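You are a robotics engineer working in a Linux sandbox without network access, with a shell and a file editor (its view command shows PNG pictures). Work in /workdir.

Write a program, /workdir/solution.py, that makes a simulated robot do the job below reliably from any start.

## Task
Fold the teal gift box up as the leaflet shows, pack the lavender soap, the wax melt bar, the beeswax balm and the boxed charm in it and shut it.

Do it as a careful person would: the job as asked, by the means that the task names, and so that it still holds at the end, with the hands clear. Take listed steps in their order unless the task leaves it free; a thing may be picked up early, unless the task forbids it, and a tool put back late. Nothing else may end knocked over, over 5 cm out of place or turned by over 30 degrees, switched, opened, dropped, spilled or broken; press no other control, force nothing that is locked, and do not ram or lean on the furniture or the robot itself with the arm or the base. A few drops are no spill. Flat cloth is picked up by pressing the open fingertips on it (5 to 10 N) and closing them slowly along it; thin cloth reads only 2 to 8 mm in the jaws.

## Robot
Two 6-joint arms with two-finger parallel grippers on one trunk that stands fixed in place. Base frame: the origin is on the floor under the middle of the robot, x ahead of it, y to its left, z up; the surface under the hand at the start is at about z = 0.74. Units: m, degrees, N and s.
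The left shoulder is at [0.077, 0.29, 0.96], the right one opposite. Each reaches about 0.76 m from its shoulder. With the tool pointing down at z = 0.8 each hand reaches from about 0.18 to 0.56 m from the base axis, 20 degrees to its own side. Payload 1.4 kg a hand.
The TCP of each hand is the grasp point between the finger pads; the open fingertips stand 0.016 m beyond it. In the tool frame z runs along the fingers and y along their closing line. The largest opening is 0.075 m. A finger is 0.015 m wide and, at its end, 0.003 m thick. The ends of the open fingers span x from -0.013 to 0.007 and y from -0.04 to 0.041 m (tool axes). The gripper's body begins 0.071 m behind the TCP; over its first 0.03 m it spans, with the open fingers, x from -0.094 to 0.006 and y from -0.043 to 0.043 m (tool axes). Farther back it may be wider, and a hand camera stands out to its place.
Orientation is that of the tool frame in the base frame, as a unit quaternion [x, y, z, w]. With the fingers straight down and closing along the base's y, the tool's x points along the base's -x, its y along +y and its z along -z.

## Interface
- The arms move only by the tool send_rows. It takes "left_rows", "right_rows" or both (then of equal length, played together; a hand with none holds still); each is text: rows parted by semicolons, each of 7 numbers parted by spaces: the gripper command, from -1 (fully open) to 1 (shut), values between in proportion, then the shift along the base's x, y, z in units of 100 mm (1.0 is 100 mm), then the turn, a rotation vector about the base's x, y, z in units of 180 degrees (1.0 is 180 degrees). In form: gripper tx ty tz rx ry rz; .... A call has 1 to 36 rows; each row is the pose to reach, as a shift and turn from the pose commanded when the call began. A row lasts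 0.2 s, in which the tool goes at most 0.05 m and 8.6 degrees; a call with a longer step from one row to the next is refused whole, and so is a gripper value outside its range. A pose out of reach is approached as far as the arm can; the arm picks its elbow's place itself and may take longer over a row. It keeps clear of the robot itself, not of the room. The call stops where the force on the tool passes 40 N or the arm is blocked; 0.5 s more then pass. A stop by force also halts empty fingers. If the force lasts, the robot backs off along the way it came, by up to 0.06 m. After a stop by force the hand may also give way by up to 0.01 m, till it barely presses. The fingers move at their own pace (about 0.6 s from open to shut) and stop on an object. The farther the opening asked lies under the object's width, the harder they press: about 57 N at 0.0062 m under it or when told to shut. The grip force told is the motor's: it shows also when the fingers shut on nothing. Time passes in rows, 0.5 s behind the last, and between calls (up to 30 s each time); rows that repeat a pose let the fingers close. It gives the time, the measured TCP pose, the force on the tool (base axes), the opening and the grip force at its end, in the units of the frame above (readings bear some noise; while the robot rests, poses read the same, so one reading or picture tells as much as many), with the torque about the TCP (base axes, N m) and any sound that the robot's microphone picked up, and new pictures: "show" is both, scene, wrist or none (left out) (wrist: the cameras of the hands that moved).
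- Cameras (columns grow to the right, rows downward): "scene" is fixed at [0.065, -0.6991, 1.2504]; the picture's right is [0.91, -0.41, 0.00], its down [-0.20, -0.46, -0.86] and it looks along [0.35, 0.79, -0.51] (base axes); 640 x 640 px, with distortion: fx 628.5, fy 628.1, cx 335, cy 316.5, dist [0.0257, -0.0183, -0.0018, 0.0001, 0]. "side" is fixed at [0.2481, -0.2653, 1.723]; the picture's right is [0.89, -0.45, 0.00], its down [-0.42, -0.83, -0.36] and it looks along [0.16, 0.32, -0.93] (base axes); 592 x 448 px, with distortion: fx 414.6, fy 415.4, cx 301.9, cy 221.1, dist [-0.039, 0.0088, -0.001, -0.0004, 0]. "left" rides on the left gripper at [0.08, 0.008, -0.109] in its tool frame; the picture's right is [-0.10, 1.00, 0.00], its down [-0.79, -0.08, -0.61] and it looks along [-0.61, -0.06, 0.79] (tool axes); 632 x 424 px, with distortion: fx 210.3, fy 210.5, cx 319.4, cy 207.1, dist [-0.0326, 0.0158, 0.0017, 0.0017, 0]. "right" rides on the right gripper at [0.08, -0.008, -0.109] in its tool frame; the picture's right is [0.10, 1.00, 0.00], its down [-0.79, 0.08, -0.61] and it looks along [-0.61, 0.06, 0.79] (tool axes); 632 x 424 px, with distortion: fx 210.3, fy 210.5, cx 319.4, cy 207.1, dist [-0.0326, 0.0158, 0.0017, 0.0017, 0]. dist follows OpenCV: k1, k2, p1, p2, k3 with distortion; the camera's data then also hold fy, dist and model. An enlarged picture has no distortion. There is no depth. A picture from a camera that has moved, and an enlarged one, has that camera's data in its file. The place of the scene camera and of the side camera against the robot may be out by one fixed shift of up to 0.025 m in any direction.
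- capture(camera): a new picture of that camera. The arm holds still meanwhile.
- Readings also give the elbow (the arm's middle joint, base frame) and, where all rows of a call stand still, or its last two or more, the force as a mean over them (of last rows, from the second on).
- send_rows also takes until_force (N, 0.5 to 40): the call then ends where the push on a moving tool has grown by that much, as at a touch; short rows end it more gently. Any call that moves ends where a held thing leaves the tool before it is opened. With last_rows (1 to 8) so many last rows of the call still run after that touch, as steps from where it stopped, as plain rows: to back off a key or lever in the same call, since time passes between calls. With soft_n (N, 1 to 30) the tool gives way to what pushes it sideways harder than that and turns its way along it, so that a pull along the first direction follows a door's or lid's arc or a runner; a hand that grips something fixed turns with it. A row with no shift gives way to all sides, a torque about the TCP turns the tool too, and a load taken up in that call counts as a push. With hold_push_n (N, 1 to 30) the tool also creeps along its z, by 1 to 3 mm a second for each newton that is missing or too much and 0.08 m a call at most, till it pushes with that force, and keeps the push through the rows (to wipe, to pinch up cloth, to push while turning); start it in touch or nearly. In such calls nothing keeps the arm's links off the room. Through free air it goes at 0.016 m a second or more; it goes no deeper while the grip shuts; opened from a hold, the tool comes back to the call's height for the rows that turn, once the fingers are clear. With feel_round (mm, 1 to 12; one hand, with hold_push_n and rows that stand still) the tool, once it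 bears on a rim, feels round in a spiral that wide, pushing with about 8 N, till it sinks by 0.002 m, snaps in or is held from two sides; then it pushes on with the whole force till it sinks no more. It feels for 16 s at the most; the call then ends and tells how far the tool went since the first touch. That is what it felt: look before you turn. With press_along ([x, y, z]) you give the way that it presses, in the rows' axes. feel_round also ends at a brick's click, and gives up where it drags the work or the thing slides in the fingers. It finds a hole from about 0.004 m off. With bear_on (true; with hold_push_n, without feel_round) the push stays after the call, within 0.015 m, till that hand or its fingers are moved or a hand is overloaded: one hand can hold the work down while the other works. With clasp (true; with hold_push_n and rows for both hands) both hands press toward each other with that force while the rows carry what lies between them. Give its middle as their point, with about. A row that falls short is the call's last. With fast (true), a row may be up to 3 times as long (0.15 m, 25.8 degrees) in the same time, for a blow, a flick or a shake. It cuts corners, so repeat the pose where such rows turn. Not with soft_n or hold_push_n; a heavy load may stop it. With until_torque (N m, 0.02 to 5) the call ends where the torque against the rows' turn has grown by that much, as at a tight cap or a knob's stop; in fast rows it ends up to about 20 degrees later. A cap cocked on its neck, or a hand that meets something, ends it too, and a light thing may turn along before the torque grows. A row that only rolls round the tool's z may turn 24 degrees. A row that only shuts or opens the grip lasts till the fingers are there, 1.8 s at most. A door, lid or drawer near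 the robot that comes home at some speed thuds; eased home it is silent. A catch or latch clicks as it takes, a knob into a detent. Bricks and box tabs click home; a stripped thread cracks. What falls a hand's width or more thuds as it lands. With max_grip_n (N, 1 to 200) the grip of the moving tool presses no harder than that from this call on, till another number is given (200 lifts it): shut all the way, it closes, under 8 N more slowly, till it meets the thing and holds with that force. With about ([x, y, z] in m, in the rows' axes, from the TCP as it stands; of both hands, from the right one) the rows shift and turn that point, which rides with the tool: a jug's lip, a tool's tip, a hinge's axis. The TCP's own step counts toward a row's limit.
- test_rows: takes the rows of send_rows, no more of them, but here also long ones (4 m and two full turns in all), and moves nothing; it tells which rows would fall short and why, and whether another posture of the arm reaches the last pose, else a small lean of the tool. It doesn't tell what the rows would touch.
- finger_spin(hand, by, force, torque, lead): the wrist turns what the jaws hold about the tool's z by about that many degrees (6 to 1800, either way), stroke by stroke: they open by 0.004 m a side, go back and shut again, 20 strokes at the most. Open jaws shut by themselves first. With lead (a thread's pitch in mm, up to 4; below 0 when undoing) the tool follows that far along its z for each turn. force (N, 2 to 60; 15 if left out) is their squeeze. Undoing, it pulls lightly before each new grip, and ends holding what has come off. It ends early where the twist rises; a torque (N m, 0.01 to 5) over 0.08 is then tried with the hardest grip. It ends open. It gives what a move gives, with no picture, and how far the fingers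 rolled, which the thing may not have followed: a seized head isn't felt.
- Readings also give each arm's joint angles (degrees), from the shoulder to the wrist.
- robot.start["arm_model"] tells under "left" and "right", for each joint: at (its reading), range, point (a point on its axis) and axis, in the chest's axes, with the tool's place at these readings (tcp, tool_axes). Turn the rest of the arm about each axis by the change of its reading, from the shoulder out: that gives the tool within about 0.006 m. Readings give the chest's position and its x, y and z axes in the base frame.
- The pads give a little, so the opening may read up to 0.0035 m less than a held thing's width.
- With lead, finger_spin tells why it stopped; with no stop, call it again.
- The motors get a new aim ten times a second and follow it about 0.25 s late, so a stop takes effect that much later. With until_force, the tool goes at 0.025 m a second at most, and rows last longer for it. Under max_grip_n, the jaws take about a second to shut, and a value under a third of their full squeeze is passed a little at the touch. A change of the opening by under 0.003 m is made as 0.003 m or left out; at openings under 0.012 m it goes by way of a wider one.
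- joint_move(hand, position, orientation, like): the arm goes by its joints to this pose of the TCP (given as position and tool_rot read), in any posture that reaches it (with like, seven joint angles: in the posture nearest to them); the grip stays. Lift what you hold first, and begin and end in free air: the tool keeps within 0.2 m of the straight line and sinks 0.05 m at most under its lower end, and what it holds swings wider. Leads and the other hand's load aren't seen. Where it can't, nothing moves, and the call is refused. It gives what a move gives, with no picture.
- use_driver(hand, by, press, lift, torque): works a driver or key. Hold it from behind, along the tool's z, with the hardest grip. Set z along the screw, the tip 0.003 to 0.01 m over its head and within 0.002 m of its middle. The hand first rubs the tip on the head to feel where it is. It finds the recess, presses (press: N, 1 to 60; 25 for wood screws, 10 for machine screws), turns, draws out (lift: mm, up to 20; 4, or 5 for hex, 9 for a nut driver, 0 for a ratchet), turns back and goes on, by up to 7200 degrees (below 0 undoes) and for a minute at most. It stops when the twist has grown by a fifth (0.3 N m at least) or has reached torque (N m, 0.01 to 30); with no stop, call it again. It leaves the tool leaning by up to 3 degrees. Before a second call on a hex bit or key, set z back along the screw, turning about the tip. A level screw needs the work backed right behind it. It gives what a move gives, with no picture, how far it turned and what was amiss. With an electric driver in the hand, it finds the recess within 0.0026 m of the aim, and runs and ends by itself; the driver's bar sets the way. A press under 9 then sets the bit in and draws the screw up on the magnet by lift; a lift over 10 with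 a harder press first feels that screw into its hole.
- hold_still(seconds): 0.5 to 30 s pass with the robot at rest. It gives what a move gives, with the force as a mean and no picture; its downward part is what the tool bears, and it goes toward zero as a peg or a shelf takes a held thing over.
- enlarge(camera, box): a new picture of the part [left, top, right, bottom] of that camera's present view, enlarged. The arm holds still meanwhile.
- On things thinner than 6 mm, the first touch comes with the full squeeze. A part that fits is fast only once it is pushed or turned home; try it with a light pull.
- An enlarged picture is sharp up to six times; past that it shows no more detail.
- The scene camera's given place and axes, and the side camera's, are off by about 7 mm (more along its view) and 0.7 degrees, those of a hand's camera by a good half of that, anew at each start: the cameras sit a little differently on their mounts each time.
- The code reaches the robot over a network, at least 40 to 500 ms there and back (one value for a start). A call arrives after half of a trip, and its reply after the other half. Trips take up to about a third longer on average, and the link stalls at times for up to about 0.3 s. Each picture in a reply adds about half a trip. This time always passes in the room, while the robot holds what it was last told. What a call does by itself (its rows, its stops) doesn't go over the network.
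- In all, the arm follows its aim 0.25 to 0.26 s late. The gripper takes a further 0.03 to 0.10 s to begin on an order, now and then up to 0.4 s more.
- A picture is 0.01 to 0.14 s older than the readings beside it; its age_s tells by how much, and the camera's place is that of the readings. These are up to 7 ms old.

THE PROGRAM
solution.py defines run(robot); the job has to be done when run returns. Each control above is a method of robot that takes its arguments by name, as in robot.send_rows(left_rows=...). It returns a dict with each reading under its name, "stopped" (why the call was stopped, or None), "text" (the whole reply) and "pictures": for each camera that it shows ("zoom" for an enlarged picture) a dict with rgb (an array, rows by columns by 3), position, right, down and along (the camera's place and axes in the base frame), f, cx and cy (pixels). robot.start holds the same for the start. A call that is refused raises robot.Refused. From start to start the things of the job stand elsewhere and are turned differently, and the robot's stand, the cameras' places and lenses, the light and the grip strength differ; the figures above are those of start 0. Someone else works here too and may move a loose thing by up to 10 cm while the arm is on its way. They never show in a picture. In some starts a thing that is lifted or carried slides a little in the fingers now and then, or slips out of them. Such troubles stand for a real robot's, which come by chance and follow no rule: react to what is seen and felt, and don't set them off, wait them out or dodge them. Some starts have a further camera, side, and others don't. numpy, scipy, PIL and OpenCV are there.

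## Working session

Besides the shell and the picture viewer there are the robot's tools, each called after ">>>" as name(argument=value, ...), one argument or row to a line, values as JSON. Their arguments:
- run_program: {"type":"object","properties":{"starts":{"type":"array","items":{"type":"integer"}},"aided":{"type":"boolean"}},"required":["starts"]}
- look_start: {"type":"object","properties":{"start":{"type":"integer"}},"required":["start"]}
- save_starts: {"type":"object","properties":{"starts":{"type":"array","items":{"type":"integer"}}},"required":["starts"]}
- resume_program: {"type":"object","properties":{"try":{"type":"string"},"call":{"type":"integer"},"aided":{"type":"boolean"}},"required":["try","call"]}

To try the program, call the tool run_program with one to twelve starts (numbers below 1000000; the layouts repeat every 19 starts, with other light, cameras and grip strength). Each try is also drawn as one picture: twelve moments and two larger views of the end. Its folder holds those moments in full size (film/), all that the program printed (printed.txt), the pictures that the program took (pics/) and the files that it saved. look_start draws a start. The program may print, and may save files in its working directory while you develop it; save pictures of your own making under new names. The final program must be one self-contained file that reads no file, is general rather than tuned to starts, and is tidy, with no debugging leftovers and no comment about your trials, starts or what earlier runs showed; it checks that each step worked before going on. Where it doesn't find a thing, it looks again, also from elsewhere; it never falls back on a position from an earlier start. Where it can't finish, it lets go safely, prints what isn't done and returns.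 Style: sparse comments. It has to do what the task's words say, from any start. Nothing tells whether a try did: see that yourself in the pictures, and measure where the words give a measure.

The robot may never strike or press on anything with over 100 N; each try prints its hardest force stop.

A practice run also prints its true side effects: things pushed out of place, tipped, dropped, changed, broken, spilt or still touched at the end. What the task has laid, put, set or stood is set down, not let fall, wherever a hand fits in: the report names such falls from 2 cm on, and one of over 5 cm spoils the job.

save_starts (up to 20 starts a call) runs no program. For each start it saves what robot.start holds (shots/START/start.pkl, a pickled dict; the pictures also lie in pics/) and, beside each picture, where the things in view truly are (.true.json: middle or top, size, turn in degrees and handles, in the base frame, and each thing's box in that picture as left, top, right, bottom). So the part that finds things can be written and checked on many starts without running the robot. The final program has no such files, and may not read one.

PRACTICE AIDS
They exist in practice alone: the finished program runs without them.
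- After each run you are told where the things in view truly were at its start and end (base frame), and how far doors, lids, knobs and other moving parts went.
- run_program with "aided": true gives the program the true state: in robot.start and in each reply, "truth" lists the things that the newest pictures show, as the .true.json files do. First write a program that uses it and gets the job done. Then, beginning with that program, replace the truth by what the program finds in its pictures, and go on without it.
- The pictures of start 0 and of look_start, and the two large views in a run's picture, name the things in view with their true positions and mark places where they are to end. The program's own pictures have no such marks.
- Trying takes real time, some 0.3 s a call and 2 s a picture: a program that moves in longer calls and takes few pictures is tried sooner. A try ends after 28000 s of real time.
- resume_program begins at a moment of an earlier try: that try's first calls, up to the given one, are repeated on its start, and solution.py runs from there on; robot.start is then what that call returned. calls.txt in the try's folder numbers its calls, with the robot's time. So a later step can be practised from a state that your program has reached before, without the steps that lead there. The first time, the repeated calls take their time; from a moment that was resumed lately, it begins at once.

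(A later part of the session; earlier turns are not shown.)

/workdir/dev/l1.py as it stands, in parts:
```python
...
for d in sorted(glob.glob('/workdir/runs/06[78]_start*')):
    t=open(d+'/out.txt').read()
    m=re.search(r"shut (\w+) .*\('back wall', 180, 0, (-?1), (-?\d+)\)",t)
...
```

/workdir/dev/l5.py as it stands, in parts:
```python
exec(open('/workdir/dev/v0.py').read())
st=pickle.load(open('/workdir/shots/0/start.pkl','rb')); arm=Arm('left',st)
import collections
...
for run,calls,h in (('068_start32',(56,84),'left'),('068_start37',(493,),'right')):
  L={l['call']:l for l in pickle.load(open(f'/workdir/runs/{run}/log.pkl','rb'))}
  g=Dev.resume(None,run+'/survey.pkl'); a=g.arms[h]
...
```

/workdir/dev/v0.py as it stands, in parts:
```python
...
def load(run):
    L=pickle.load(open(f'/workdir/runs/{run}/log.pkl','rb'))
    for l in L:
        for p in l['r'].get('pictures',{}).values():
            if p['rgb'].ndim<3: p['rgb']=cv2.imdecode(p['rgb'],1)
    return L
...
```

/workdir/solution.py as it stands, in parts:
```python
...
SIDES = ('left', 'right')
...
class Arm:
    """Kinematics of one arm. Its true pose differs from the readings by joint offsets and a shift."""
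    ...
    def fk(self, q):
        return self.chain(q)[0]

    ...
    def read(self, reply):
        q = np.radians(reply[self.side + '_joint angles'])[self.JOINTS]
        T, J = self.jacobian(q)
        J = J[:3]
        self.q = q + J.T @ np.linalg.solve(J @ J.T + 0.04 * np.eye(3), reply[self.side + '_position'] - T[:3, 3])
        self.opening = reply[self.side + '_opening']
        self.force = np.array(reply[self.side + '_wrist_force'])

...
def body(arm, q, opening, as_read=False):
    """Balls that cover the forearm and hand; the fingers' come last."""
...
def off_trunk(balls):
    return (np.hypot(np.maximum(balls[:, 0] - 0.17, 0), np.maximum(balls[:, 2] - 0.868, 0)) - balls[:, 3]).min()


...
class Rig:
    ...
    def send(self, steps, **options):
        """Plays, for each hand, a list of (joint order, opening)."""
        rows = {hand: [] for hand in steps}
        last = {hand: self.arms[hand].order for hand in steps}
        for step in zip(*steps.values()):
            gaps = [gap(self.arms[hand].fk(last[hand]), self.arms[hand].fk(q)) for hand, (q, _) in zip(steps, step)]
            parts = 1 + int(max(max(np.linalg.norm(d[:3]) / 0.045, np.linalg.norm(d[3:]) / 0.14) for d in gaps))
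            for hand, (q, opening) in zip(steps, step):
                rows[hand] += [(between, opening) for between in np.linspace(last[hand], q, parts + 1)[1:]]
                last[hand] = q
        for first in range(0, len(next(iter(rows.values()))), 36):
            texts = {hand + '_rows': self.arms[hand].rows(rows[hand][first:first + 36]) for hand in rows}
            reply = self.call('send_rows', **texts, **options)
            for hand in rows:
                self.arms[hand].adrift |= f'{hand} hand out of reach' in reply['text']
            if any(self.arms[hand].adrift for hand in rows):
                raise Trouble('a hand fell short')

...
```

```bash
cd /workdir/dev; sed -n 1,330p p7_fold.py
```

```text
Plan = namedtuple('Plan', 'score hand stroke balls ordered', defaults=(None, None, None, None))
# A crease keeps this share of its fold. A side that is folded nearly flat leaves its ears splayed outward.
SET, SPLAYED = 0.56, -42


def level(v):
    return unit(v * [1, 1, 0])


def ramp(x, xs, ys):
    return float(np.interp(x, xs, ys))


def rated(rig, hand, stroke, obstacles):
    """Scores a stroke by its nearness to joint limits and obstacles; 1 is comfortable."""
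    arm, aims = rig.arms[hand], stroke.keys()
    joints = rig.joints(hand, aims)
    if joints is None:
        return Plan(-9)
    # The robot keeps its commands, not just its arms, clear of itself; a push is commanded well past the touch.
    orders = [arm.pushing(q, aim.force) for q, aim in zip(joints, aims)]
    balls = np.array([body(arm, q, aim.opening) for q, aim in zip(joints, aims)])
    ordered = np.array([body(arm, q, aim.opening, True) for q, aim in zip(orders, aims)])
    solid = np.vstack(balls[:, :-2 * len(FINGER)])
    room = min(off_trunk(np.vstack(balls)), off_trunk(np.vstack(ordered)), off_table(solid), apart(solid, obstacles))
    room = min([room] + [apart(balls[k], obstacles) + 0.006 for k in getattr(stroke, 'UNTOUCHED', ())])
    score = min(1, min(map(arm.margin, joints)) / 12, 0.3 + min(map(arm.margin, orders)) / 8, 0.4 + room / 0.025)
    score -= stroke.cost
    return Plan(score - rig.whim * rig.chance.random() * max(score - 0.3, 0), hand, stroke, balls, ordered)


def best(plans, what):
    plan = max(plans, key=lambda plan: plan.score, default=Plan(-9))
    if plan.score < -0.3:
        raise Trouble(f'no hand can {what}')
    return plan


class Pin:
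    """Shut fingers that hold the card down."""

    def __init__(self, spot, R, weight, cost):
        self.spot, self.R, self.weight, self.cost = spot, R, weight, cost

    def aim(self, height, weight=0.0):
        return tip_at(self.spot + Z * height, self.R, force=-weight * Z)

    def keys(self):
        return [self.aim(0.06), self.aim(0, self.weight)]


def plan_pin(rig, work, spots, weight):
    hand, plans = other(work.hand), []
    standing = rig.obstacles()
    standing = standing[standing[:, 2] + standing[:, 3] > TABLE + 0.01]
    for rank, spot in enumerate(spots):
        reach = (spot - rig.arms[hand].points[0]) * [1, 1, 0]
        away, force = level(spot - work.balls[1, -1, :3]), bearable(rig.arms[hand], spot, weight)
        for yaw, lean, pitch in itertools.product((0, -45, 45, -90, 90), (10, 20, 30), (-10, 0, 10, 20)):
            R = attitude(heading(reach) + yaw, lean * away - pitch * unit(reach))
            pin = Pin(spot, R, force, 0.05 * rank + abs(yaw) / 1000 + (1 + R[2, 2]) * 1.5)
            plan = rated(rig, hand, pin, standing)
            if plan.score > -0.3:
                ordered = apart(plan.ordered[1], np.vstack(work.ordered))
                room = min(ordered / 0.025, apart(plan.balls[1], np.vstack(work.balls)) / 0.03,
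                           0.5 + apart(np.vstack(plan.balls), standing) / 0.015)
                plans.append(plan._replace(score=min(plan.score, room - pin.cost)))
    return best(plans, 'hold the card down')


def make_way(rig, plan):
    hand = other(plan.hand)
    arm = rig.arms[hand]
    for aside in (rest_aim(hand), post(hand, 0.28, 0.52, 0.94, 45)):
        if apart(body(arm, arm.q, arm.opening), np.vstack([*plan.balls, *plan.ordered])) < 0.04:
            rig.travel(hand, aside)


def go_over(rig, hand, aim):
    """Takes a hand to a place to look from."""
    balls = [body(rig.arms[hand], q, aim.opening) for q in rig.joints(hand, [aim]) or ()]
    make_way(rig, Plan(0, hand, None, balls, balls))
    rig.travel(hand, aim, hold=2)


def recheck(rig, hand, unsure=None, needed=True, slack=0.005):
    """Looks at the box, which must still be about where the plans have it, and tells how it has moved."""
    before = rig.box.pose
    rig.disturb(slack)
    if not rig.look(rig.view(hand), unsure) and needed:
        raise Trouble('the box is not seen where it should be')
    moved = gap(before, rig.box.pose)
    if np.linalg.norm(moved[:3]) + 0.1 * abs(moved[5]) > 7 * slack:
        raise Trouble('the box has moved')
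    return rig.box.pose @ invert(before)


def press(rig, plan):
    pin = plan.stroke
    make_way(rig, plan)
    rig.travel(plan.hand, pin.aim(0.06), hold=2)
    pin.spot = carry(recheck(rig, plan.hand, needed=False), pin.spot)
    rig.move({plan.hand: [pin.aim(0.008)]})
    rig.move({plan.hand: [pin.aim(0), pin.aim(0, pin.weight)]}, step=0.008)


def let_up(rig, plan):
    rig.move({plan.hand: [plan.stroke.aim(0), plan.stroke.aim(0.06)]}, step=0.02)


class Fold:
    """A stroke across a crease that lies on the table; finger is the one on the outside."""
    ALONG = 0, -0.02, 0.02

    def __init__(self, box, name, top, along, finger, pitch):
        panel = PANELS[name]
        self.recipe = name, top, along, finger, pitch
        self.out, self.axis = box.way(panel.out), box.way(panel.axis)
        self.crease = carry(box.pose, panel.crease) + along * self.axis
        self.length, self.start = panel.length, box.angles[name]
        self.top, self.finger, self.pitch = top, finger, pitch
        self.cost = abs(along) * 3 + abs(pitch - 8) / 300

    def attitude(self, lean):
        z = -turn(self.axis * np.radians(-lean)) @ Z
        y = self.finger * np.cross(self.axis, z)
        return np.stack([np.cross(y, z), y, z], 1) @ ry(-self.pitch)

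    def radial(self, angle):
        return turn(self.axis * np.radians(angle)) @ self.out

    def way(self, angle):
        return self.radial(angle + 90)


def plan_fold(rig, kind, name, top, hands=SIDES, box=None):
    obstacles = rig.obstacles(box)
    return best([rated(rig, hand, kind(rig.box, name, top, along, finger, pitch), obstacles)
                 for hand in hands for finger in (-1, 1) for along in kind.ALONG
                 for pitch in (-5, 8, 15, 22, 29, 35)], 'fold the ' + name)


def plan_pinned(rig, kind, name, top, spots):
    """The best pair of a stroke by one hand and a pin by the other."""
    pairs = []
    for hand in SIDES:
        with suppress(Trouble):
            work = plan_fold(rig, kind, name, top, [hand])
            pairs.append((work, plan_pin(rig, work, [rig.box.at(*spot, 3) for spot in spots], 22)))
    if not pairs:
        raise Trouble(f'the hands cannot fold the {name}')
    return max(pairs, key=lambda pair: pair[0].score + pair[1].score)


def bearable(arm, spot, weight):
    """The push, up to this weight, that the arm's shoulder can give at that spot."""
    return min(weight, 10 / np.linalg.norm((spot - arm.points[0])[:2]))


class Pry(Fold):
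    """The inner finger pins the card, the outer one grips the cut edge, and the hand rolls the panel off the table."""
    INSIDE = 0.013

    def aim(self, roll, slack=0.01, up=0.0, weight=0.0, inward=0.0):
        point = self.crease - self.INSIDE * self.out + (CARD / 2 + up) * Z
        return tip_at(point, self.attitude(2.7 - roll), self.length + self.INSIDE + slack, -self.finger,
                      -weight * Z - inward * self.out)

    def rolled(self, roll, weight):
        inward = 3 + weight * ramp(roll, [0, 20], [0.22, 0.26])
        return self.aim(roll, -0.003, 0, weight, inward)._replace(opening=0.0)

    def keys(self):
        return [self.aim(0, up=0.05), self.aim(0, weight=25), self.rolled(self.top, 25), self.aim(self.top / 2, up=0.05)]


def lift_edge(rig, hand, pry):
    arm, first = rig.arms[hand], max(0.0, 0.75 * pry.start - 2)
    weight = bearable(arm, pry.crease, 28)
    rig.move({hand: [pry.aim(first, up=0.008)]})
    rig.settle(hand)
    rig.move({hand: [pry.aim(first), pry.aim(first, weight=weight), pry.aim(first, 0.003, weight=weight)]}, step=0.005)
    rig.grip(hand, 0.0, weight / 2)
    rig.move({hand: [pry.rolled(first, weight)]})
    rig.grip(hand, 0.0, 0.8 * weight)
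    for rolls in np.array_split(np.arange(first + 2, pry.top + 1, 2), 2):
        rig.move({hand: [pry.rolled(roll, weight) for roll in rolls]})
        rig.say('  rolled', arm.opening, arm.force)
        if arm.opening < pry.length - 0.008:
            break
    else:
        rig.call('hold_still', seconds=2)
        rig.move({hand: [pry.rolled(pry.top / 2, weight)]})
    arm.width = max(arm.opening, pry.length) + 0.012
    rig.rise(hand, 0.05)


class Flip(Fold):
    """The outer finger hooks under a lifted edge and turns the panel over its crease."""
    OPENING = 0.03
    DEPTH = 0.008

    @property
    def radius(self):
        return self.length - self.DEPTH

    def place(self, out, up, force=(0, 0, 0), lean=15):
        point = self.crease + self.out * out + Z * (up - CARD / 2)
        return tip_at(point, self.attitude(lean), self.OPENING, self.finger, force)

    def aim(self, angle, force=0.0, back=0.0):
        lean = ramp(angle, [25, 60], [18, 30])
        point = self.length * self.radial(angle) - self.DEPTH * self.radial(max(angle, 90 - lean))
        push = self.way(angle) - ramp(angle, [10, 30, 60], [1.2, 0.7, 0.15]) * self.radial(angle)
        push *= force * ramp(angle, [15, 30, 50, 75], [1, 1.35, 1.35, 1])
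        return self.place(point @ self.out + back, max(point[2] + CARD / 2, 0.001), push, lean)

    def keys(self):
        return [self.place(self.length + 0.01, 0.06), self.aim(10, back=0.012), self.aim(40, 7), self.aim(90, 6),
                self.aim(self.top, 8), self.place(0.035, 0.07, lean=30)]


def sweep(rig, hand, stroke, start, force, most):
    """Leads a fold on in short steps, pushing harder where the fingertip trails."""
    goal = angle = start
    for _ in range(14):
        last, goal = goal, min(max(angle + 22, goal), stroke.top)
        rig.move({hand: [stroke.aim(a, force) for a in np.linspace(last, goal, 4)[1:]]}, step=0.02)
        trail, way = tip_of(stroke.aim(goal), stroke.finger) - rig.tip(hand, stroke.finger), stroke.way(goal)
        lag = trail @ way
        rig.say('  sweep', round(goal), round(force, 1), np.round([lag, trail @ np.cross(way, stroke.axis)], 4) * 1000)
        if np.linalg.norm(trail - max(lag, 0) * way) > 0.022:
            raise Trouble('the finger has slipped off the card')
        angle = goal - np.degrees(lag / stroke.radius)
        if goal == stroke.top and lag < 0.0015:
            break
        force = float(np.clip(force + 0.7 * lag / rig.arms[hand].give(way), 0, most))


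def turn_over(rig, hand, flip, seconds):
    """Hooks the finger under the lifted edge, overfolds the panel and lets it spring back."""
    angle = flip.start
    rig.move({hand: [flip.aim(angle, back=0.012)]}, step=0.015)
    rig.move({hand: [flip.aim(angle), flip.aim(angle + 2, 3)]}, step=0.008)
    sweep(rig, hand, flip, angle + 2, 5, 12)
    rig.call('hold_still', seconds=seconds)
    rig.move({hand: [flip.aim(flip.top - 20, 2)] + [flip.aim(a) for a in np.arange(flip.top - 40, 55, -20)]
              + [flip.place(0.035, 0.045, lean=30), flip.place(0.035, 0.07, lean=30)]}, step=0.02, hold=2)


def astride(frames, name, place, finger, lean):
    """The tool pose with a standing panel between the fingertips, leaning in the panel's plane."""
    y = finger * frames[name][:3, 2]
    z = turn(np.radians(np.cross(Z, lean))) @ -Z
    z = unit(z - y * (z @ y))
    return frame(carry(frames[name], place) - 0.016 * z, np.stack([np.cross(y, z), y, z], 1))


def toward_shoulder(rig, hand, point):
    return level(rig.arms[hand].points[0] - point)


class Roll(Fold):
    """The inner finger leads the front up, over the ears and down inside, while the outer one backs the wall."""
    ALONG = 0,
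    SPAN = 0.046

    def __init__(self, box, *recipe):
        super().__init__(box, *recipe)
        self.rest = self.start + box.angles['wall top'] + box.angles['inner wall']

    def wall(self, angle):
        """A front that has been rolled before bends at all its creases, and needs the outer finger to stand it up."""
        if self.rest < self.start + 20:
            return ramp(angle, [0, 15, 100, 115], [0, 3, 85, 89])
        return ramp(angle, [155, 172], [np.clip(self.start + 0.4 * (angle - self.rest), 0, 89), 89])

    def place(self, inward, up, lean, opening=0.0, force=(0, 0, 0)):
        point = self.crease - inward * self.out + (up - CARD / 2) * Z
        return tip_at(point, self.attitude(lean), opening, -self.finger, force)

    def lead(self, angle):
        """Leads the inner wall, which bends before the rest as it rises, to this angle from the table."""
        point = 0.047 * self.radial(self.wall(angle)) + ramp(angle, [10, 70], [0.039, 0.034]) * self.radial(angle)
        push = ramp(angle, [95, 130], [3, 7]) * self.way(angle + ramp(angle, [110, 150], [0, 15]))
        return self.place(-point @ self.out, point[2] + 0.001, ramp(angle, [55, 115], [40, 22]),
                          ramp(angle, [70, 150], [0, self.SPAN]), push)

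    def plunge(self, up, weight):
        return self.place(0.035, up, ramp(up, [0.015, 0.04], [0, 18]), self.SPAN,
                          weight * (0.3 * self.out - Z))

    def clamp(self, opening, up=0.008, lean=0, weight=0):
        return tip_at(self.crease - 0.0035 * self.out + up * Z, self.attitude(lean), opening, force=-weight * Z)

    def keys(self):
        return [self.place(-0.11, 0.06, 20), self.place(-0.11, 0.007, 40), *map(self.lead, (10, 60, 110, 150, 180)),
                self.plunge(0.04, 10), self.clamp(0, lean=-15, weight=6), self.clamp(0.03, 0.07)]


def roll_over(rig, hand, roll):
    """Leads the front up, over the ears and down, until the fingers are astride the double wall."""
    rig.move({hand: [roll.place(-0.11, 0.007, 40), roll.place(-0.092, 0.007, 40)]}, step=0.008)
    rig.move({hand: [roll.lead(angle) for angle in range(10, 181, 10)]}, step=0.008)
    for weight in (5, 10, 16):
        rig.move({hand: [roll.plunge(0.04, weight + 3), roll.plunge(0.025, weight)]}, step=0.005)
        rig.say('plunge', weight, carry(invert(rig.box.pose), rig.tip(hand, -roll.finger)) * 1000)
        if rig.tip(hand, -roll.finger)[2] < TABLE + 0.028:
            rig.move({hand: [roll.plunge(0.014, 1), roll.clamp(0.02)]}, step=0.005)
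            return
    raise Trouble('the inner wall does not go down')


def click_home(rig, hand, roll):
    """Squeezes the double wall and rolls the hand inward, which draws the tabs down into their slots."""
    for squeeze, lean in ((45, -12), (55, -14), (55, -17), (55, -20)):
        rig.grip(hand, 0.0, squeeze)
        rig.say('squeezed', rig.arms[hand].opening)
        rig.move({hand: [roll.clamp(0, lean=lean * share, weight=6) for share in (0.25, 0.5, 0.75, 1)]}, hold=3)
        rig.say('  leaned', rig.arms[hand].opening, [arm.force for arm in rig.arms.values()])
        rig.move({hand: [roll.clamp(0.025)]})
        if rig.clicks >= 2:
            break
    rig.move({hand: [roll.clamp(0.03, 0.07)]}, hold=2)


class Tuck:
    """Shut fingertips swing an ear inward round its upright crease, pushing low down at first."""
    UNTOUCHED = 1,
```

```bash
cd /workdir/dev; sed -n 331,620p p7_fold.py
```

```text
    def __init__(self, box, name, top, skew, pitch):
        panel = PANELS[name]
        self.recipe = name, top, skew, pitch
        self.flat, self.out = box.way(panel.out), box.way(PANELS[panel.parent].out)
        self.axis = np.cross(self.out, self.flat)
        self.crease = carry(box.pose, panel.crease * [1, 1, 0]) + 0.001 * self.out
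        self.top, self.finger, self.radius = top, 0, 0.036
        self.rest = box.angles[name] if box.angles[name] > 5 else SPLAYED
        self.start = self.rest - 45
        self.yaw = heading(turn(self.axis * np.radians(skew)) @ self.flat)
        self.leans = [self.lean(angle, slack, pitch) for angle, slack in ((15, -0.2), (top, 0.4))]
        self.cost = sum(np.linalg.norm(lean) for lean in self.leans) / 150

    def way(self, angle):
        return turn(self.axis * np.radians(angle + 90)) @ self.flat

    def lean(self, angle, slack, pitch):
        """The least lean at which the tip, not the finger's flank, meets the ear."""
        way = self.way(angle)
        for more in range(0, 60, 4):
            lean = pitch - more * way
            flanks = np.array([(x, y, -1) for x in (0, -0.8) for y in (-0.2, 0.2)]) @ attitude(self.yaw, lean).T
            if (flanks @ way / flanks[:, 2]).max() < slack:
                break
        return lean

    def aim(self, angle, force=0.0, up=0.0):
        s = ramp(angle, [50, self.top - 5], [0, 1])
        point = self.crease + self.way(angle - 90) * ramp(angle, [45, 85], [0.044, 0.036])
        return tip_at(point + Z * (up + ramp(angle, [25, 75], [0.013, 0.028])),
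                      attitude(self.yaw, (1 - s) * self.leans[0] + s * self.leans[1]), force=force * self.way(angle))

    def keys(self):
        return [self.aim(self.start, up=0.05), self.aim(self.start), self.aim(50, 2.5), self.aim(80, 2.5),
                self.aim(self.top + 15, 3), self.aim(40, up=0.045)]


def plan_tuck(rig, hand, name, top):
    obstacles, back = rig.obstacles(), toward_shoulder(rig, hand, carry(rig.box.pose, PANELS[name].crease))
    return best([rated(rig, hand, Tuck(rig.box, name, top, skew, pitch * back), obstacles)
                 for skew in range(-120, 50, 15) for pitch in (-10, 0, 12, 24)], 'fold the ' + name)


def swing_in(rig, hand, tuck, seconds):
    rig.move({hand: tuck.keys()[:2]}, step=0.015)
    rig.move({hand: [tuck.aim(a, ramp(a - tuck.rest, [-8, 22], [0, 2.5])) for a in np.linspace(tuck.start, 80, 9)]},
             step=0.012)
    sweep(rig, hand, tuck, 80, 2, 6)
    rig.call('hold_still', seconds=seconds)
    rig.move({hand: [tuck.aim(a) for a in np.linspace(tuck.top, 40, 5)[1:]] + [tuck.aim(40, up=0.045)]}, step=0.02, hold=2)


class Draw:
    """Shut fingertips, set down on or behind a thing, slide it from the start to the goal."""

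    def __init__(self, touch, weight, start, goal, R, cost):
        self.touch, self.weight, self.start, self.goal, self.cost = touch, weight, start, goal, cost
        self.R = start[:3, :3].T @ R

    def aim(self, place, up=0.0, force=(0, 0, 0)):
        return tip_at(carry(place, self.touch) + up * Z, place[:3, :3] @ self.R, force=force)

    def keys(self):
        return [self.aim(self.start, 0.05), self.aim(self.start), self.aim(self.goal), self.aim(self.goal, 0.05)]

    def play(self, rig, hand):
        pull = 0.7 * unit(carry(self.goal, self.touch) - carry(self.start, self.touch)) - Z
        rig.move({hand: [self.aim(self.start, 0.01)]}, step=0.02)
        rig.settle(hand)
        rig.move({hand: [self.aim(self.start, 0, -self.weight * Z), self.aim(self.start, 0, self.weight * pull),
                         self.aim(self.goal, 0, self.weight * pull), self.aim(self.goal)]}, step=0.01)
        rig.move({hand: [self.aim(self.goal, 0.05)]}, hold=2)


def draws(rig, touch, weight, start, goal, cost, obstacles):
    spot = carry(start, touch)
    for hand, roll in itertools.product(SIDES, (-90, 0, 90)):
        back = toward_shoulder(rig, hand, spot)
        leans = [pitch * X for pitch in (15, 30, 40)] if spot[0] < 0.24 else [pitch * back for pitch in (15, 30, 45, 55, 62)]
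        for lean in [0 * X, *leans]:
            R = attitude(heading(-back) + roll, lean)
            yield rated(rig, hand, Draw(touch, weight, start, goal, R, cost + np.linalg.norm(lean) / 400), obstacles)


def blank_draws(rig, x, goal):
    """Ways to drag the flat blank by this point of its middle line, without sending it far across the table."""
    cost = ramp(Box(goal).balls()[:, 0].max(), [0.66, 0.74], [0, 0.6])
    return draws(rig, np.array([MM * x, 0, CARD]), 5, rig.box.pose, goal, cost, rig.obstacles())


def plan_turn(rig, angle):
    """Dragging one end of the blank aside turns it about the other."""
    return best([plan for end, centre in ((230, -50), (-110, 165)) for plan in
                 blank_draws(rig, end, about(rig.box.at(centre, 0), rz(angle)) @ rig.box.pose)], 'turn the blank')


def slide_blank(rig, plan):
    hand, draw = plan.hand, plan.stroke
    make_way(rig, plan)
    rig.travel(hand, draw.keys()[0], hold=2)
    draw.start = recheck(rig, hand, needed=False) @ draw.start
    draw.play(rig, hand)
    rig.box = Box(draw.goal, rig.box.angles)
    recheck(rig, hand, slack=0.025)


class Haul:
    """A standing side wall serves as the handle by which the box slides over the table."""
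    OPENING = 0.03

    def __init__(self, boxes, name, along, finger, lean):
        panel = PANELS[name]
        self.place = panel.crease + along * X + 0.02 * panel.out
        self.boxes, self.name, self.finger, self.lean = boxes, name, finger, lean
        self.cost = np.linalg.norm(lean) / 150 + abs(along - 0.025) * 2

    def aim(self, box, opening=0.0, up=0.0, weight=0.0):
        pose = astride(box.frames(), self.name, self.place, self.finger, self.lean)
        return tool_at(frame(up * Z) @ pose, opening, -weight * Z)

    def keys(self):
        return [self.aim(self.boxes[0], self.OPENING, 0.05)] + [self.aim(box) for box in self.boxes[::2]] \
            + [self.aim(self.boxes[-1], self.OPENING, 0.05)]


def slide_path(box, pose, share):
    """Places of the box on its way to the pose, kept from swinging out beyond either end."""
    swing = wrap(heading(pose[:3, 0]) - heading(box.pose[:3, 0]))
    limit = max(box.balls()[:, 0].max(), Box(pose, box.angles).balls()[:, 0].max())
    boxes = []
    for s in np.linspace(0, share, 2 * int(abs(swing * share) / 25) + 3):
        here = frame(box.pose[:3, 3] + s * (pose[:3, 3] - box.pose[:3, 3]), rz(s * swing) @ box.pose[:3, :3])
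        here[0, 3] -= max(0, Box(here, box.angles).balls()[:, 0].max() - limit)
        boxes.append(Box(here, box.angles))
    return boxes


def plan_haul(rig, box, pose, hands=SIDES):
    walls = [f'{side} side' for side in SIDES if box.angles[f'{side} side'] > 55]
    places, plans = (0.025, -0.01) if box.angles['back wall'] < 10 else (-0.03,), []
    tall = box.balls()[box.balls()[:, 2] > TABLE + 0.055]
    for share in (1, 0.7, 0.4):
        boxes = slide_path(box, pose, share)
        for hand, name, along, finger, lean in itertools.product(hands, walls, places, (-1, 1), (0, 15, 30)):
            haul = Haul(boxes, name, along, finger, lean * toward_shoulder(rig, hand, box.pose[:3, 3]))
            haul.cost += (1 - share) * 0.4 + 0.3 * (share < 1)
            plan = rated(rig, hand, haul, np.empty((0, 4)))
            if plan.hand:
                room = apart(np.vstack(plan.balls[:2]), tall)
                plans.append(plan._replace(score=min(plan.score, 0.4 + room / 0.025 - haul.cost)))
    return best(plans, 'move the box')


def take_wall(rig, hand, haul, squeeze=25):
    rig.travel(hand, haul.aim(rig.box, haul.OPENING, 0.05), hold=2)
    recheck(rig, hand, needed=False)
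    rig.move({hand: [haul.aim(rig.box, haul.OPENING, 0.05), haul.aim(rig.box, haul.OPENING)]}, step=0.02)
    rig.grip(hand, 0.0, squeeze)
    rig.say('  grip', rig.arms[hand].opening)
    if rig.arms[hand].opening < 0.0008:
        raise Trouble('the fingers have missed the card')


def leave_wall(rig, hand, haul):
    rig.grip(hand, haul.OPENING)
    rig.move({hand: [haul.aim(rig.box, haul.OPENING, 0.05)]}, step=0.02, hold=2)
    rig.disturb(0.01)


def drag(rig, hand, haul):
    rig.travel(other(hand), rest_aim(other(hand)))
    take_wall(rig, hand, haul)
    rig.move({hand: [haul.aim(box) for box in haul.boxes[1:]]}, step=0.02, hold=2)
    rig.box = haul.boxes[-1]
    leave_wall(rig, hand, haul)
    recheck(rig, hand, slack=0.01)


class Swing(Fold):
    """The inner finger leads the back wall up and the lid over; in the end the outer one backs the wall."""
    ALONG = 0,
    AJAR = 160

    def __init__(self, box, *recipe):
        super().__init__(box, *recipe)
        self.creased = box.angles['lid'] > 30
        self.first = np.clip(box.slope() - 8, 10, 130)

    def posture(self, angle):
        """The wall's angle, and the inner finger's distance from the lid's crease, lean and opening."""
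        if self.creased:
            # Pushed far out, a creased lid would come down before the wall is up, with its wings on the ears.
            return (ramp(angle, [self.first, 140], [self.start - 7, 90]), ramp(angle, [140, 146, 180], [0.019, 0.069, 0.066]),
                    ramp(angle, [140, 146, self.AJAR], [47, 39, 25]), ramp(angle, [140, 146], [0.028, OPEN]))
        return (ramp(angle, [0, 100, 110], [0, 88, 90]),
                ramp(angle, [115, 142, 156, self.AJAR, 180], [0.125, 0.06, 0.06, 0.069, 0.066]),
                ramp(angle, [60, 120], [40, 25]), ramp(angle, [115, 140], [0, OPEN]))

    def lead(self, angle, force=0.0, back=0.0, brace=0.0):
        """The angle is the lid's, from the table."""
        wall, radius, lean, opening = self.posture(angle)
        point = self.crease + 0.045 * self.radial(wall) + radius * self.radial(angle) - (back + 0.002) * self.way(angle)
        return tip_at(point, self.attitude(lean), opening, -self.finger, force * self.way(angle) - brace * self.out)

    def before(self, angle):
        aim = self.lead(angle, back=0.012)
        return aim._replace(pose=frame(0.04 * self.out) @ aim.pose)

    def keys(self):
        return [self.before(self.first)] + [self.lead(angle, 2) for angle in np.linspace(self.first, self.top, 6)]


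def plan_swing(rig, top, hands=SIDES):
    return plan_fold(rig, Swing, 'back wall', top, hands, rig.box.bent({'back wall': 0, 'lid': 0}))


def lead_lid(rig, hand, swing, top, hold=0):
    rig.travel(hand, swing.before(swing.first))
    rig.grip(hand, rig.arms[hand].width)
    rig.move({hand: [swing.lead(swing.first, back=0.01)] + [swing.lead(a, 1) for a in np.linspace(swing.first, top, 9)]},
             step=0.02, hold=hold)


class Nudge(Fold):
    """Shut fingertips, coming from the front, bend the flap of the nearly shut lid in over the front wall."""
    ALONG = 0,

    def __init__(self, box, *recipe):
        super().__init__(box, *recipe)
        self.box = box

    def guard(self, inward, up, weight=0.0, opening=0.01):
        """Fingertips astride the wall's outer corner."""
        return tip_at(self.crease - inward * self.out + (up - CARD / 2) * Z, self.attitude(35), opening, -self.finger,
                      -weight * (Z + 0.15 * self.out))

    def flush(self, up, weight=0.0):
        """One fingertip over the wall and one over the lid, so that the lid is pressed no further than level."""
        return tip_at(self.crease - 0.004 * self.out + (0.0465 + up) * Z, self.attitude(0), 0.015, self.finger,
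                      -weight * Z)

    def aim(self, bend, lid=Swing.AJAR, force=0.0, back=0.0):
        flap = self.box.bent({'back wall': 90, 'lid': lid - 90, 'lid flap': bend}).frames()['lid flap']
        point = carry(flap, PANELS['lid flap'].crease + [0.027, 0, -0.004])
        return tip_at(point + back * self.out, self.attitude(30), force=force * flap[:3, 2])

    def keys(self):
        return [self.aim(55, back=0.035), self.aim(55), self.aim(self.top, force=4), self.flush(0, 8)]


def lid_angle(rig, hand, expected, flap):
    rig.box = rig.box.bent(SHUT | {'lid': expected - SHUT['back wall'], 'lid flap': flap})
    recheck(rig, hand, {'lid': range(58, 90, 2), 'lid flap': range(int(flap) - 16, int(flap) + 17, 4)}, needed=False)
    return rig.box.slope()


def tuck_flap(rig, front, nudge, back, swing):
    """The hands press toward each other until the span between them shows the flap bent past the wall."""
    trim = np.clip(swing.AJAR - lid_angle(rig, front, swing.AJAR, rig.box.angles['lid flap']), 0, 7)
    span = (tip_of(nudge.aim(nudge.top)) - swing.crease) @ nudge.out + 0.002
    for bend, force in ((55, 0), (70, 1.5), (85, 3), (100, 4.5)):
        rig.move({front: [nudge.aim(bend, force=force)], back: [swing.lead(swing.AJAR + trim, 2, brace=force)]}, step=0.008)
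    for _ in range(6):
        rig.move({front: [nudge.aim(nudge.top, force=force)], back: [swing.lead(swing.AJAR + trim, 2, brace=force)]},
                 step=0.005, hold=2)
        short = (rig.tip(front) - rig.tip(back, swing.finger)) @ nudge.out - span
        rig.say('  nudged', force, short * 1000)
        if abs(short) > 0.025:
            raise Trouble('the flap is not between the hands')
        if short < 0.0005:
            break
        force += min(2, 250 * short + 0.3)
    # The front finger must not get far ahead of the lid, or the flap's edge jams on it.
    seen = swing.AJAR
    for weight in (3, 3.5, 5, 6.5, 8, 10):
        goal = min(seen + 4.5, 168)
        rig.move({front: [nudge.aim(nudge.top, min(goal, 167), force)], back: [swing.lead(goal + trim, weight, brace=force)]},
                 step=0.005, hold=2)
        seen = lid_angle(rig, front, goal, 106)
        rig.say('  lowered', weight, round(seen, 1))
        if seen > 166.5:
            break
    else:
        raise Trouble('the lid does not go down')
    rig.note('tucked')
    rig.move({front: [nudge.aim(100, 167), nudge.aim(90, 165, back=0.02)],
              back: [swing.lead(168 + trim, 2.5, brace=1)] * 2}, step=0.005)
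```

```bash
cd /workdir/dev; cat > /tmp/t1.py <<'E'
import sys,pickle,glob; sys.path.insert(0,'/workdir')
from solution import *
for run in sorted(glob.glob('/workdir/runs/0[5-7]*_start*')):
    try: txt=open(run+'/out.txt').read()
    except: continue
    if "meet the robot" not in txt: continue
    log=pickle.load(open(run+'/log.pkl','rb'))
    st=pickle.load(open('/workdir/shots/0/start.pkl','rb'))
    n=0
    for e in log:
        t=e['r'].get('text','')
        if "meet the robot" in t:
            for h in SIDES:
                if h+' hand out of reach' in t:
                    a=Arm(h,st); q=e['order'][h]; b=body(a,q,0.07,True); b2=body(a,e['q'][h],0.07,True)
                    d=np.hypot(np.maximum(b[:,0]-.17,0),np.maximum(b[:,2]-.868,0))-b[:,3]
                    k=d.argmin()
                    i=t.find('meet the robot')
                    print(run[-11:],e['call'],h,'order off',round(off_trunk(b),3),k,b[k].round(3),'at',round(off_trunk(b2),3),np.degrees(q).round(),a.fk(q)[:3,3].round(3),t[i+9:i+50]); n+=1
            if n>2: break
E
python3 /tmp/t1.py; grep -n "shift\|sight beeswax" ../runs/06[0-9]_start11/out.txt | head -20
```

```text
067_start13 56 left order off -0.016 20 [0.17 0.17 0.85 0.02] at 0.001 [ 40.  -1. 146.  32.  90.  79.] [0.19 0.13 0.81] robot's body; short by 0.003 m and 1.0 de
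068_start32 56 left order off -0.012 19 [0.17 0.17 0.83 0.01] at 0.002 [ 30.  24. 129.  51.  74.  63.] [0.18 0.14 0.81] robot's body; short by 0.019 m and 4.0 de
068_start32 84 left order off -0.012 19 [0.16 0.17 0.82 0.01] at 0.002 [ 30.  27. 129.  50.  74.  64.] [0.17 0.14 0.81] robot's body; short by 0.025 m and 5.0 de
068_start32 112 left order off -0.012 19 [0.16 0.17 0.82 0.01] at 0.002 [ 31.  26. 129.  50.  74.  64.] [0.17 0.14 0.8 ] robot's body; short by 0.026 m and 5.0 de
068_start37 493 right order off -0.004 27 [ 0.18 -0.35  0.84  0.02] at -0.0 [-20.  -0. 156.  18. 100.  58.] [ 0.23 -0.35  0.78] robot's body; short by 0.016 m and 0.0 de
076_start30 88 right order off -0.003 21 [ 0.18 -0.25  0.84  0.02] at -0.001 [ 17.  -0. 156.  19.  77. -63.] [ 0.23 -0.25  0.78] robot's body; short by 0.005 m and 0.0 de
076_start30 132 right order off -0.004 21 [ 0.18 -0.25  0.84  0.02] at -0.001 [ 18.   0. 156.  19.  77. -63.] [ 0.23 -0.25  0.78] robot's body; short by 0.015 m and 0.0 de
076_start30 175 right order off -0.003 21 [ 0.18 -0.25  0.84  0.02] at -0.001 [ 17.   0. 156.  19.  77. -63.] [ 0.23 -0.25  0.78] robot's body; short by 0.012 m and 0.0 de
16:38   sight beeswax balm 0.77 [ -9.  -0. -24.]
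18:38 shift lavender soap left Carry 0.86 [0.33 0.38 0.74]
23:55 shift wax melt bar left Carry 1.02 [0.48 0.33 0.74]
28:72 shift beeswax balm right Carry 0.55 [ 0.33 -0.52  0.74]
29:74   sight beeswax balm 0.79 [ -6.  -0. -24.]
32:89   sight beeswax balm 0.81 [-10.  -4.  16.]
145:525 shift lavender soap left Carry 1.0 [ 0.35 -0.01  0.74]
151:542 shift wax melt bar left Carry 1.0 [0.42 0.05 0.74]
157:559 shift boxed charm right Carry 0.92 [0.34 0.05 0.74]
163:577 shift beeswax balm right Carry 1.0 [ 0.42 -0.01  0.74]
164:579   sight beeswax balm 0.8 [-4. -7. 16.]
168:594   sight beeswax balm 0.51 [-1.  2. 15.]
169:594   sight beeswax balm 0.51 [-1.  2. 15.]
170:596   sight beeswax balm 0.43 [-5. -3. 15.]
```

View /workdir/runs/076_start30/film.png

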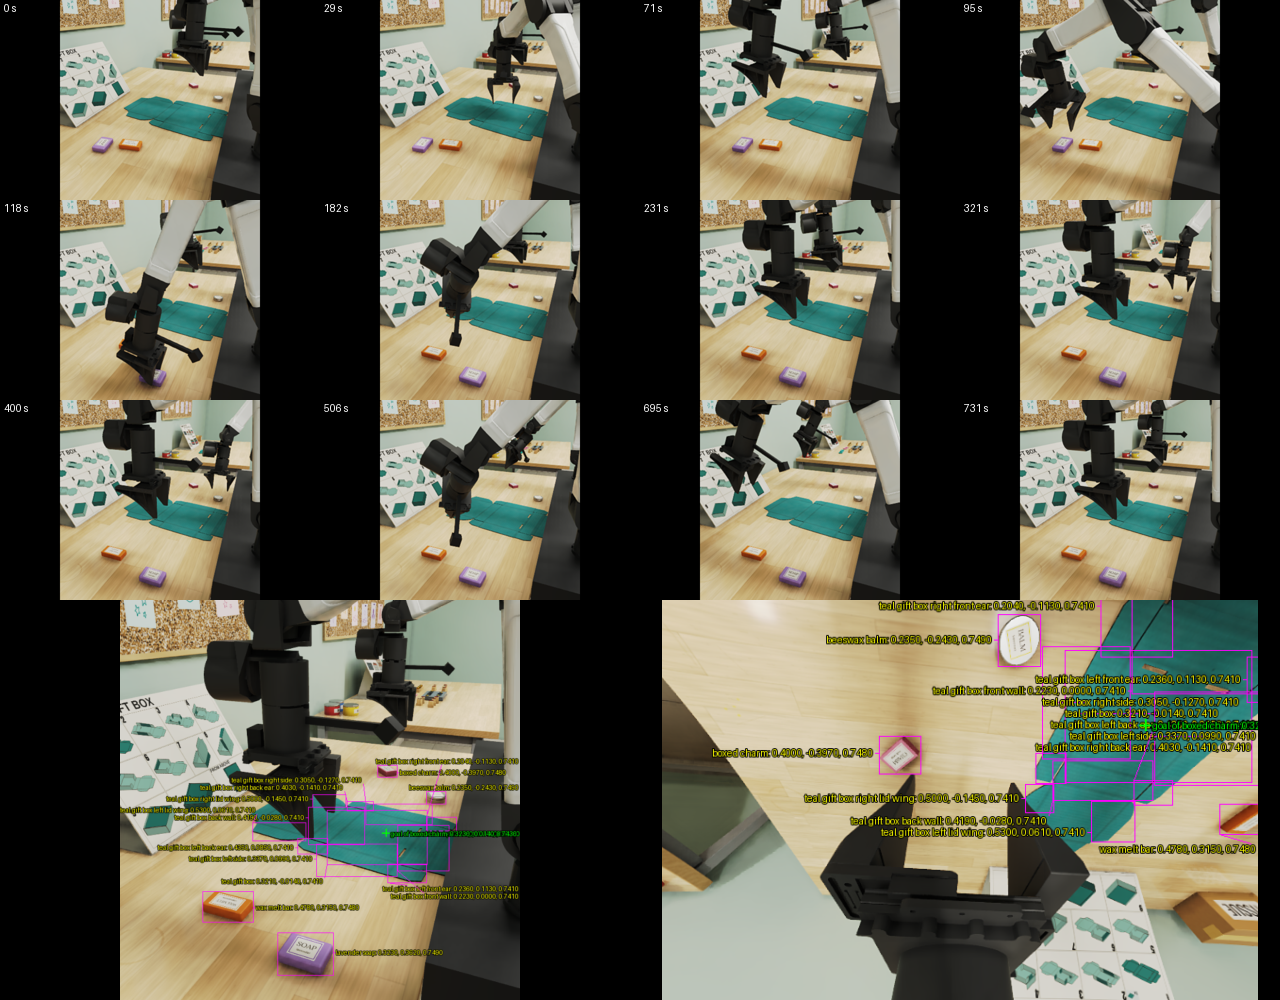

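```bash
cd /workdir/dev; cat ../runs/06[4-9]_*/out.txt ../runs/07*/out.txt | grep "out of reach" | sed 's/.*can: //; s/[0-9.]\+/N/g' | cut -c1-110 | sort | uniq -c | sort -rn | head; cat > /tmp/t1.py <<'E'
import sys,pickle,glob,re; sys.path.insert(0,'/workdir')
from solution import *
st=pickle.load(open('/workdir/shots/0/start.pkl','rb'))
A={h:Arm(h,st) for h in SIDES}
for run in sorted(glob.glob('/workdir/runs/076_start*')+glob.glob('/workdir/runs/068_start*')):
    txt=open(run+'/out.txt').read()
    cps=[(int(c),n) for n,c in re.findall(r'checkpoint (\w+) call (\d+)',txt)]
    log=pickle.load(open(run+'/log.pkl','rb')); m={}
    for e in log:
        step=next((n for c,n in cps if e['call']<=c),'last')
        for h in SIDES:
            m[step]=min(m.get(step,1),off_trunk(body(A[h],e['order'][h],e['r'].get(h+'_opening',0.07),True)))
    print(run[-11:],' '.join('%s=%.0f'%(k[-5:],v*1000) for k,v in m.items() if v<0.02))
E
python3 /tmp/t1.py
```

```text
     18 row N (row N: the arm would meet the robot's body; short by N m and N degrees)"]
      2 row N (row N: the arm would meet the other arm; short by N m and N degrees)']
      1 row N (row N: joint N at its end (N is at the shoulder); short by N m and N degrees)']
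068_start19 table=16 pack=18
068_start20 pack=17
068_start21 table=11 _ears=14 front=17 pack=7
068_start22 table=16 pack=13
068_start24 table=16 pack=18
068_start25 table=14
068_start29 table=9 pack=11
068_start31 table=-2 pack=14 last=8
068_start32 last=-12
068_start34 table=10 _ears=18 last=-5
068_start35 table=11 pack=7
068_start37 table=13 pack=-6
076_start23 table=11 _ears=17 pack=10
076_start25 table=11 pack=12
076_start26 table=6 front=15 pack=6
076_start27 table=11 pack=9
076_start28 table=8 _ears=17 pack=16
076_start30 last=-6
076_start32 table=1 sides=13 _ears=6 pack=4
076_start33 table=14 pack=11
076_start34 table=9 pack=6
076_start36 table=14 front=18 pack=9
```

```bash
cd /workdir/runs; sed -n '/checkpoint raise_back/,/checkpoint pack/p' 076_start34/out.txt | cut -c1-150; sed -n '/checkpoint fold_wings/,/checkpoint fold_front/p' 076_start34/out.txt | cut -c1-170
```

```text
checkpoint raise_back call 427 t 835.4
427 shift lavender soap left Carry 0.86 [ 0.34 -0.    0.74]
429   sight lavender soap 0.92 [-3.  9.  2.]
434   gripped 0.0437
437  look l 308/336 [-2  5  1] 
437   held 0.52 [ -2.37  -7.61  -0.08  -0.46   0.38 -23.62]
444   sight lavender soap 0.96 [-1.  4.  0.]
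444 shift wax melt bar left Draw 0.93 [0.47 0.24 0.74]
446   sight wax melt bar 0.8 [-1.  7.  1.]
452   sight wax melt bar 0.81 [1. 5. 0.]
452 shift wax melt bar left Carry 0.85 [0.41 0.05 0.74]
454   sight wax melt bar 0.84 [-2.  9.  2.]
459   gripped 0.0357
462  look l 136/161 [-1  7  0] 
462   held 0.77 [ 2.5  -0.11 -0.01  0.    0.    0.  ]
469   sight wax melt bar 0.83 [ 3.  5. -1.]
469 shift boxed charm right Carry 0.91 [0.34 0.05 0.74]
472   sight boxed charm 0.89 [ 2. -1.  1.]
477   gripped 0.0356
480  look r 252/273 [1 3 0] 
480   held 0.47 [ 8.04  0.14 -0.03 -0.01 -0.02 -2.49]
487   sight boxed charm 0.45 [7. 5. 1.]
487 shift beeswax balm left Carry 1.0 [ 0.42 -0.01  0.74]
490   sight beeswax balm 0.75 [ -6.  13. -33.]
495   gripped 0.0458
498  look l 136/157 [-1  5  0] 
498   held 0.31 [-0.39 -6.99 -0.04  0.    0.    0.  ]
505   sight beeswax balm 0.8 [  2.   5. -34.]
507   sight lavender soap 0.84 [-3.  5.  0.]
507   sight beeswax balm 0.63 [  0.  -2. -31.]
507   sight wax melt bar 0.7 [0. 4. 2.]
509   sight boxed charm 0.33 [-3. 17.  7.]
checkpoint pack call 509 t 996.2
checkpoint fold_wings call 324 t 626.2
324 haul left right side 0.9
327  look l 82/95 [-1  4  1] 
329   grip 0.0024
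333  look l 88/95 [4 1 1] 
336  look r 124/132 [-1  4  1] 
338   grip 0.0024
340  look l 177/191 [0 3 0] 
349  look l 328/351 [1 3 1] fwl=25/23
front left 1.0 (0, 1, 8) pin 0.67 22 [30.  0.] [ 0.13  0.48 -0.87]
351  look r 126/129 [-1  4  1] 
355  look l 137/147 [0 4 0] 
358 plunge 5 [-39.36  -0.36  23.68]
361 squeezed 0.0178
362   leaned 0.0121 [array([-2.8,  7.5,  9.8]), array([-0.7, -3.3, 19.2])]
364 squeezed 0.0085
! 365  ['heard: click, click']
365   leaned 0.01 [array([-7.6, 10.8, 12.1]), array([-2. , -4.8, 22.5])]
369  look l 43/45 [-1  5  1] fwl=90/89
checkpoint fold_front call 369 t 717.1
```

```bash
cd /workdir/dev; cat q.py; python3 q.py 076_start34:437 076_start34:444 076_start34:480 076_start34:509
```

```text
exec(open('/workdir/dev/v0.py').read())
import sys
ims=[]
for a in sys.argv[1:]:
    run,c=a.split(':')
    l=next(l for l in load(run) if l['call']==int(c))
    if not l['r'].get('pictures'): print(l['r']['text'][:900])
    for k,p in l['r'].get('pictures',{}).items(): ims.append(p['rgb'])
if ims: sheet(ims,2)
```

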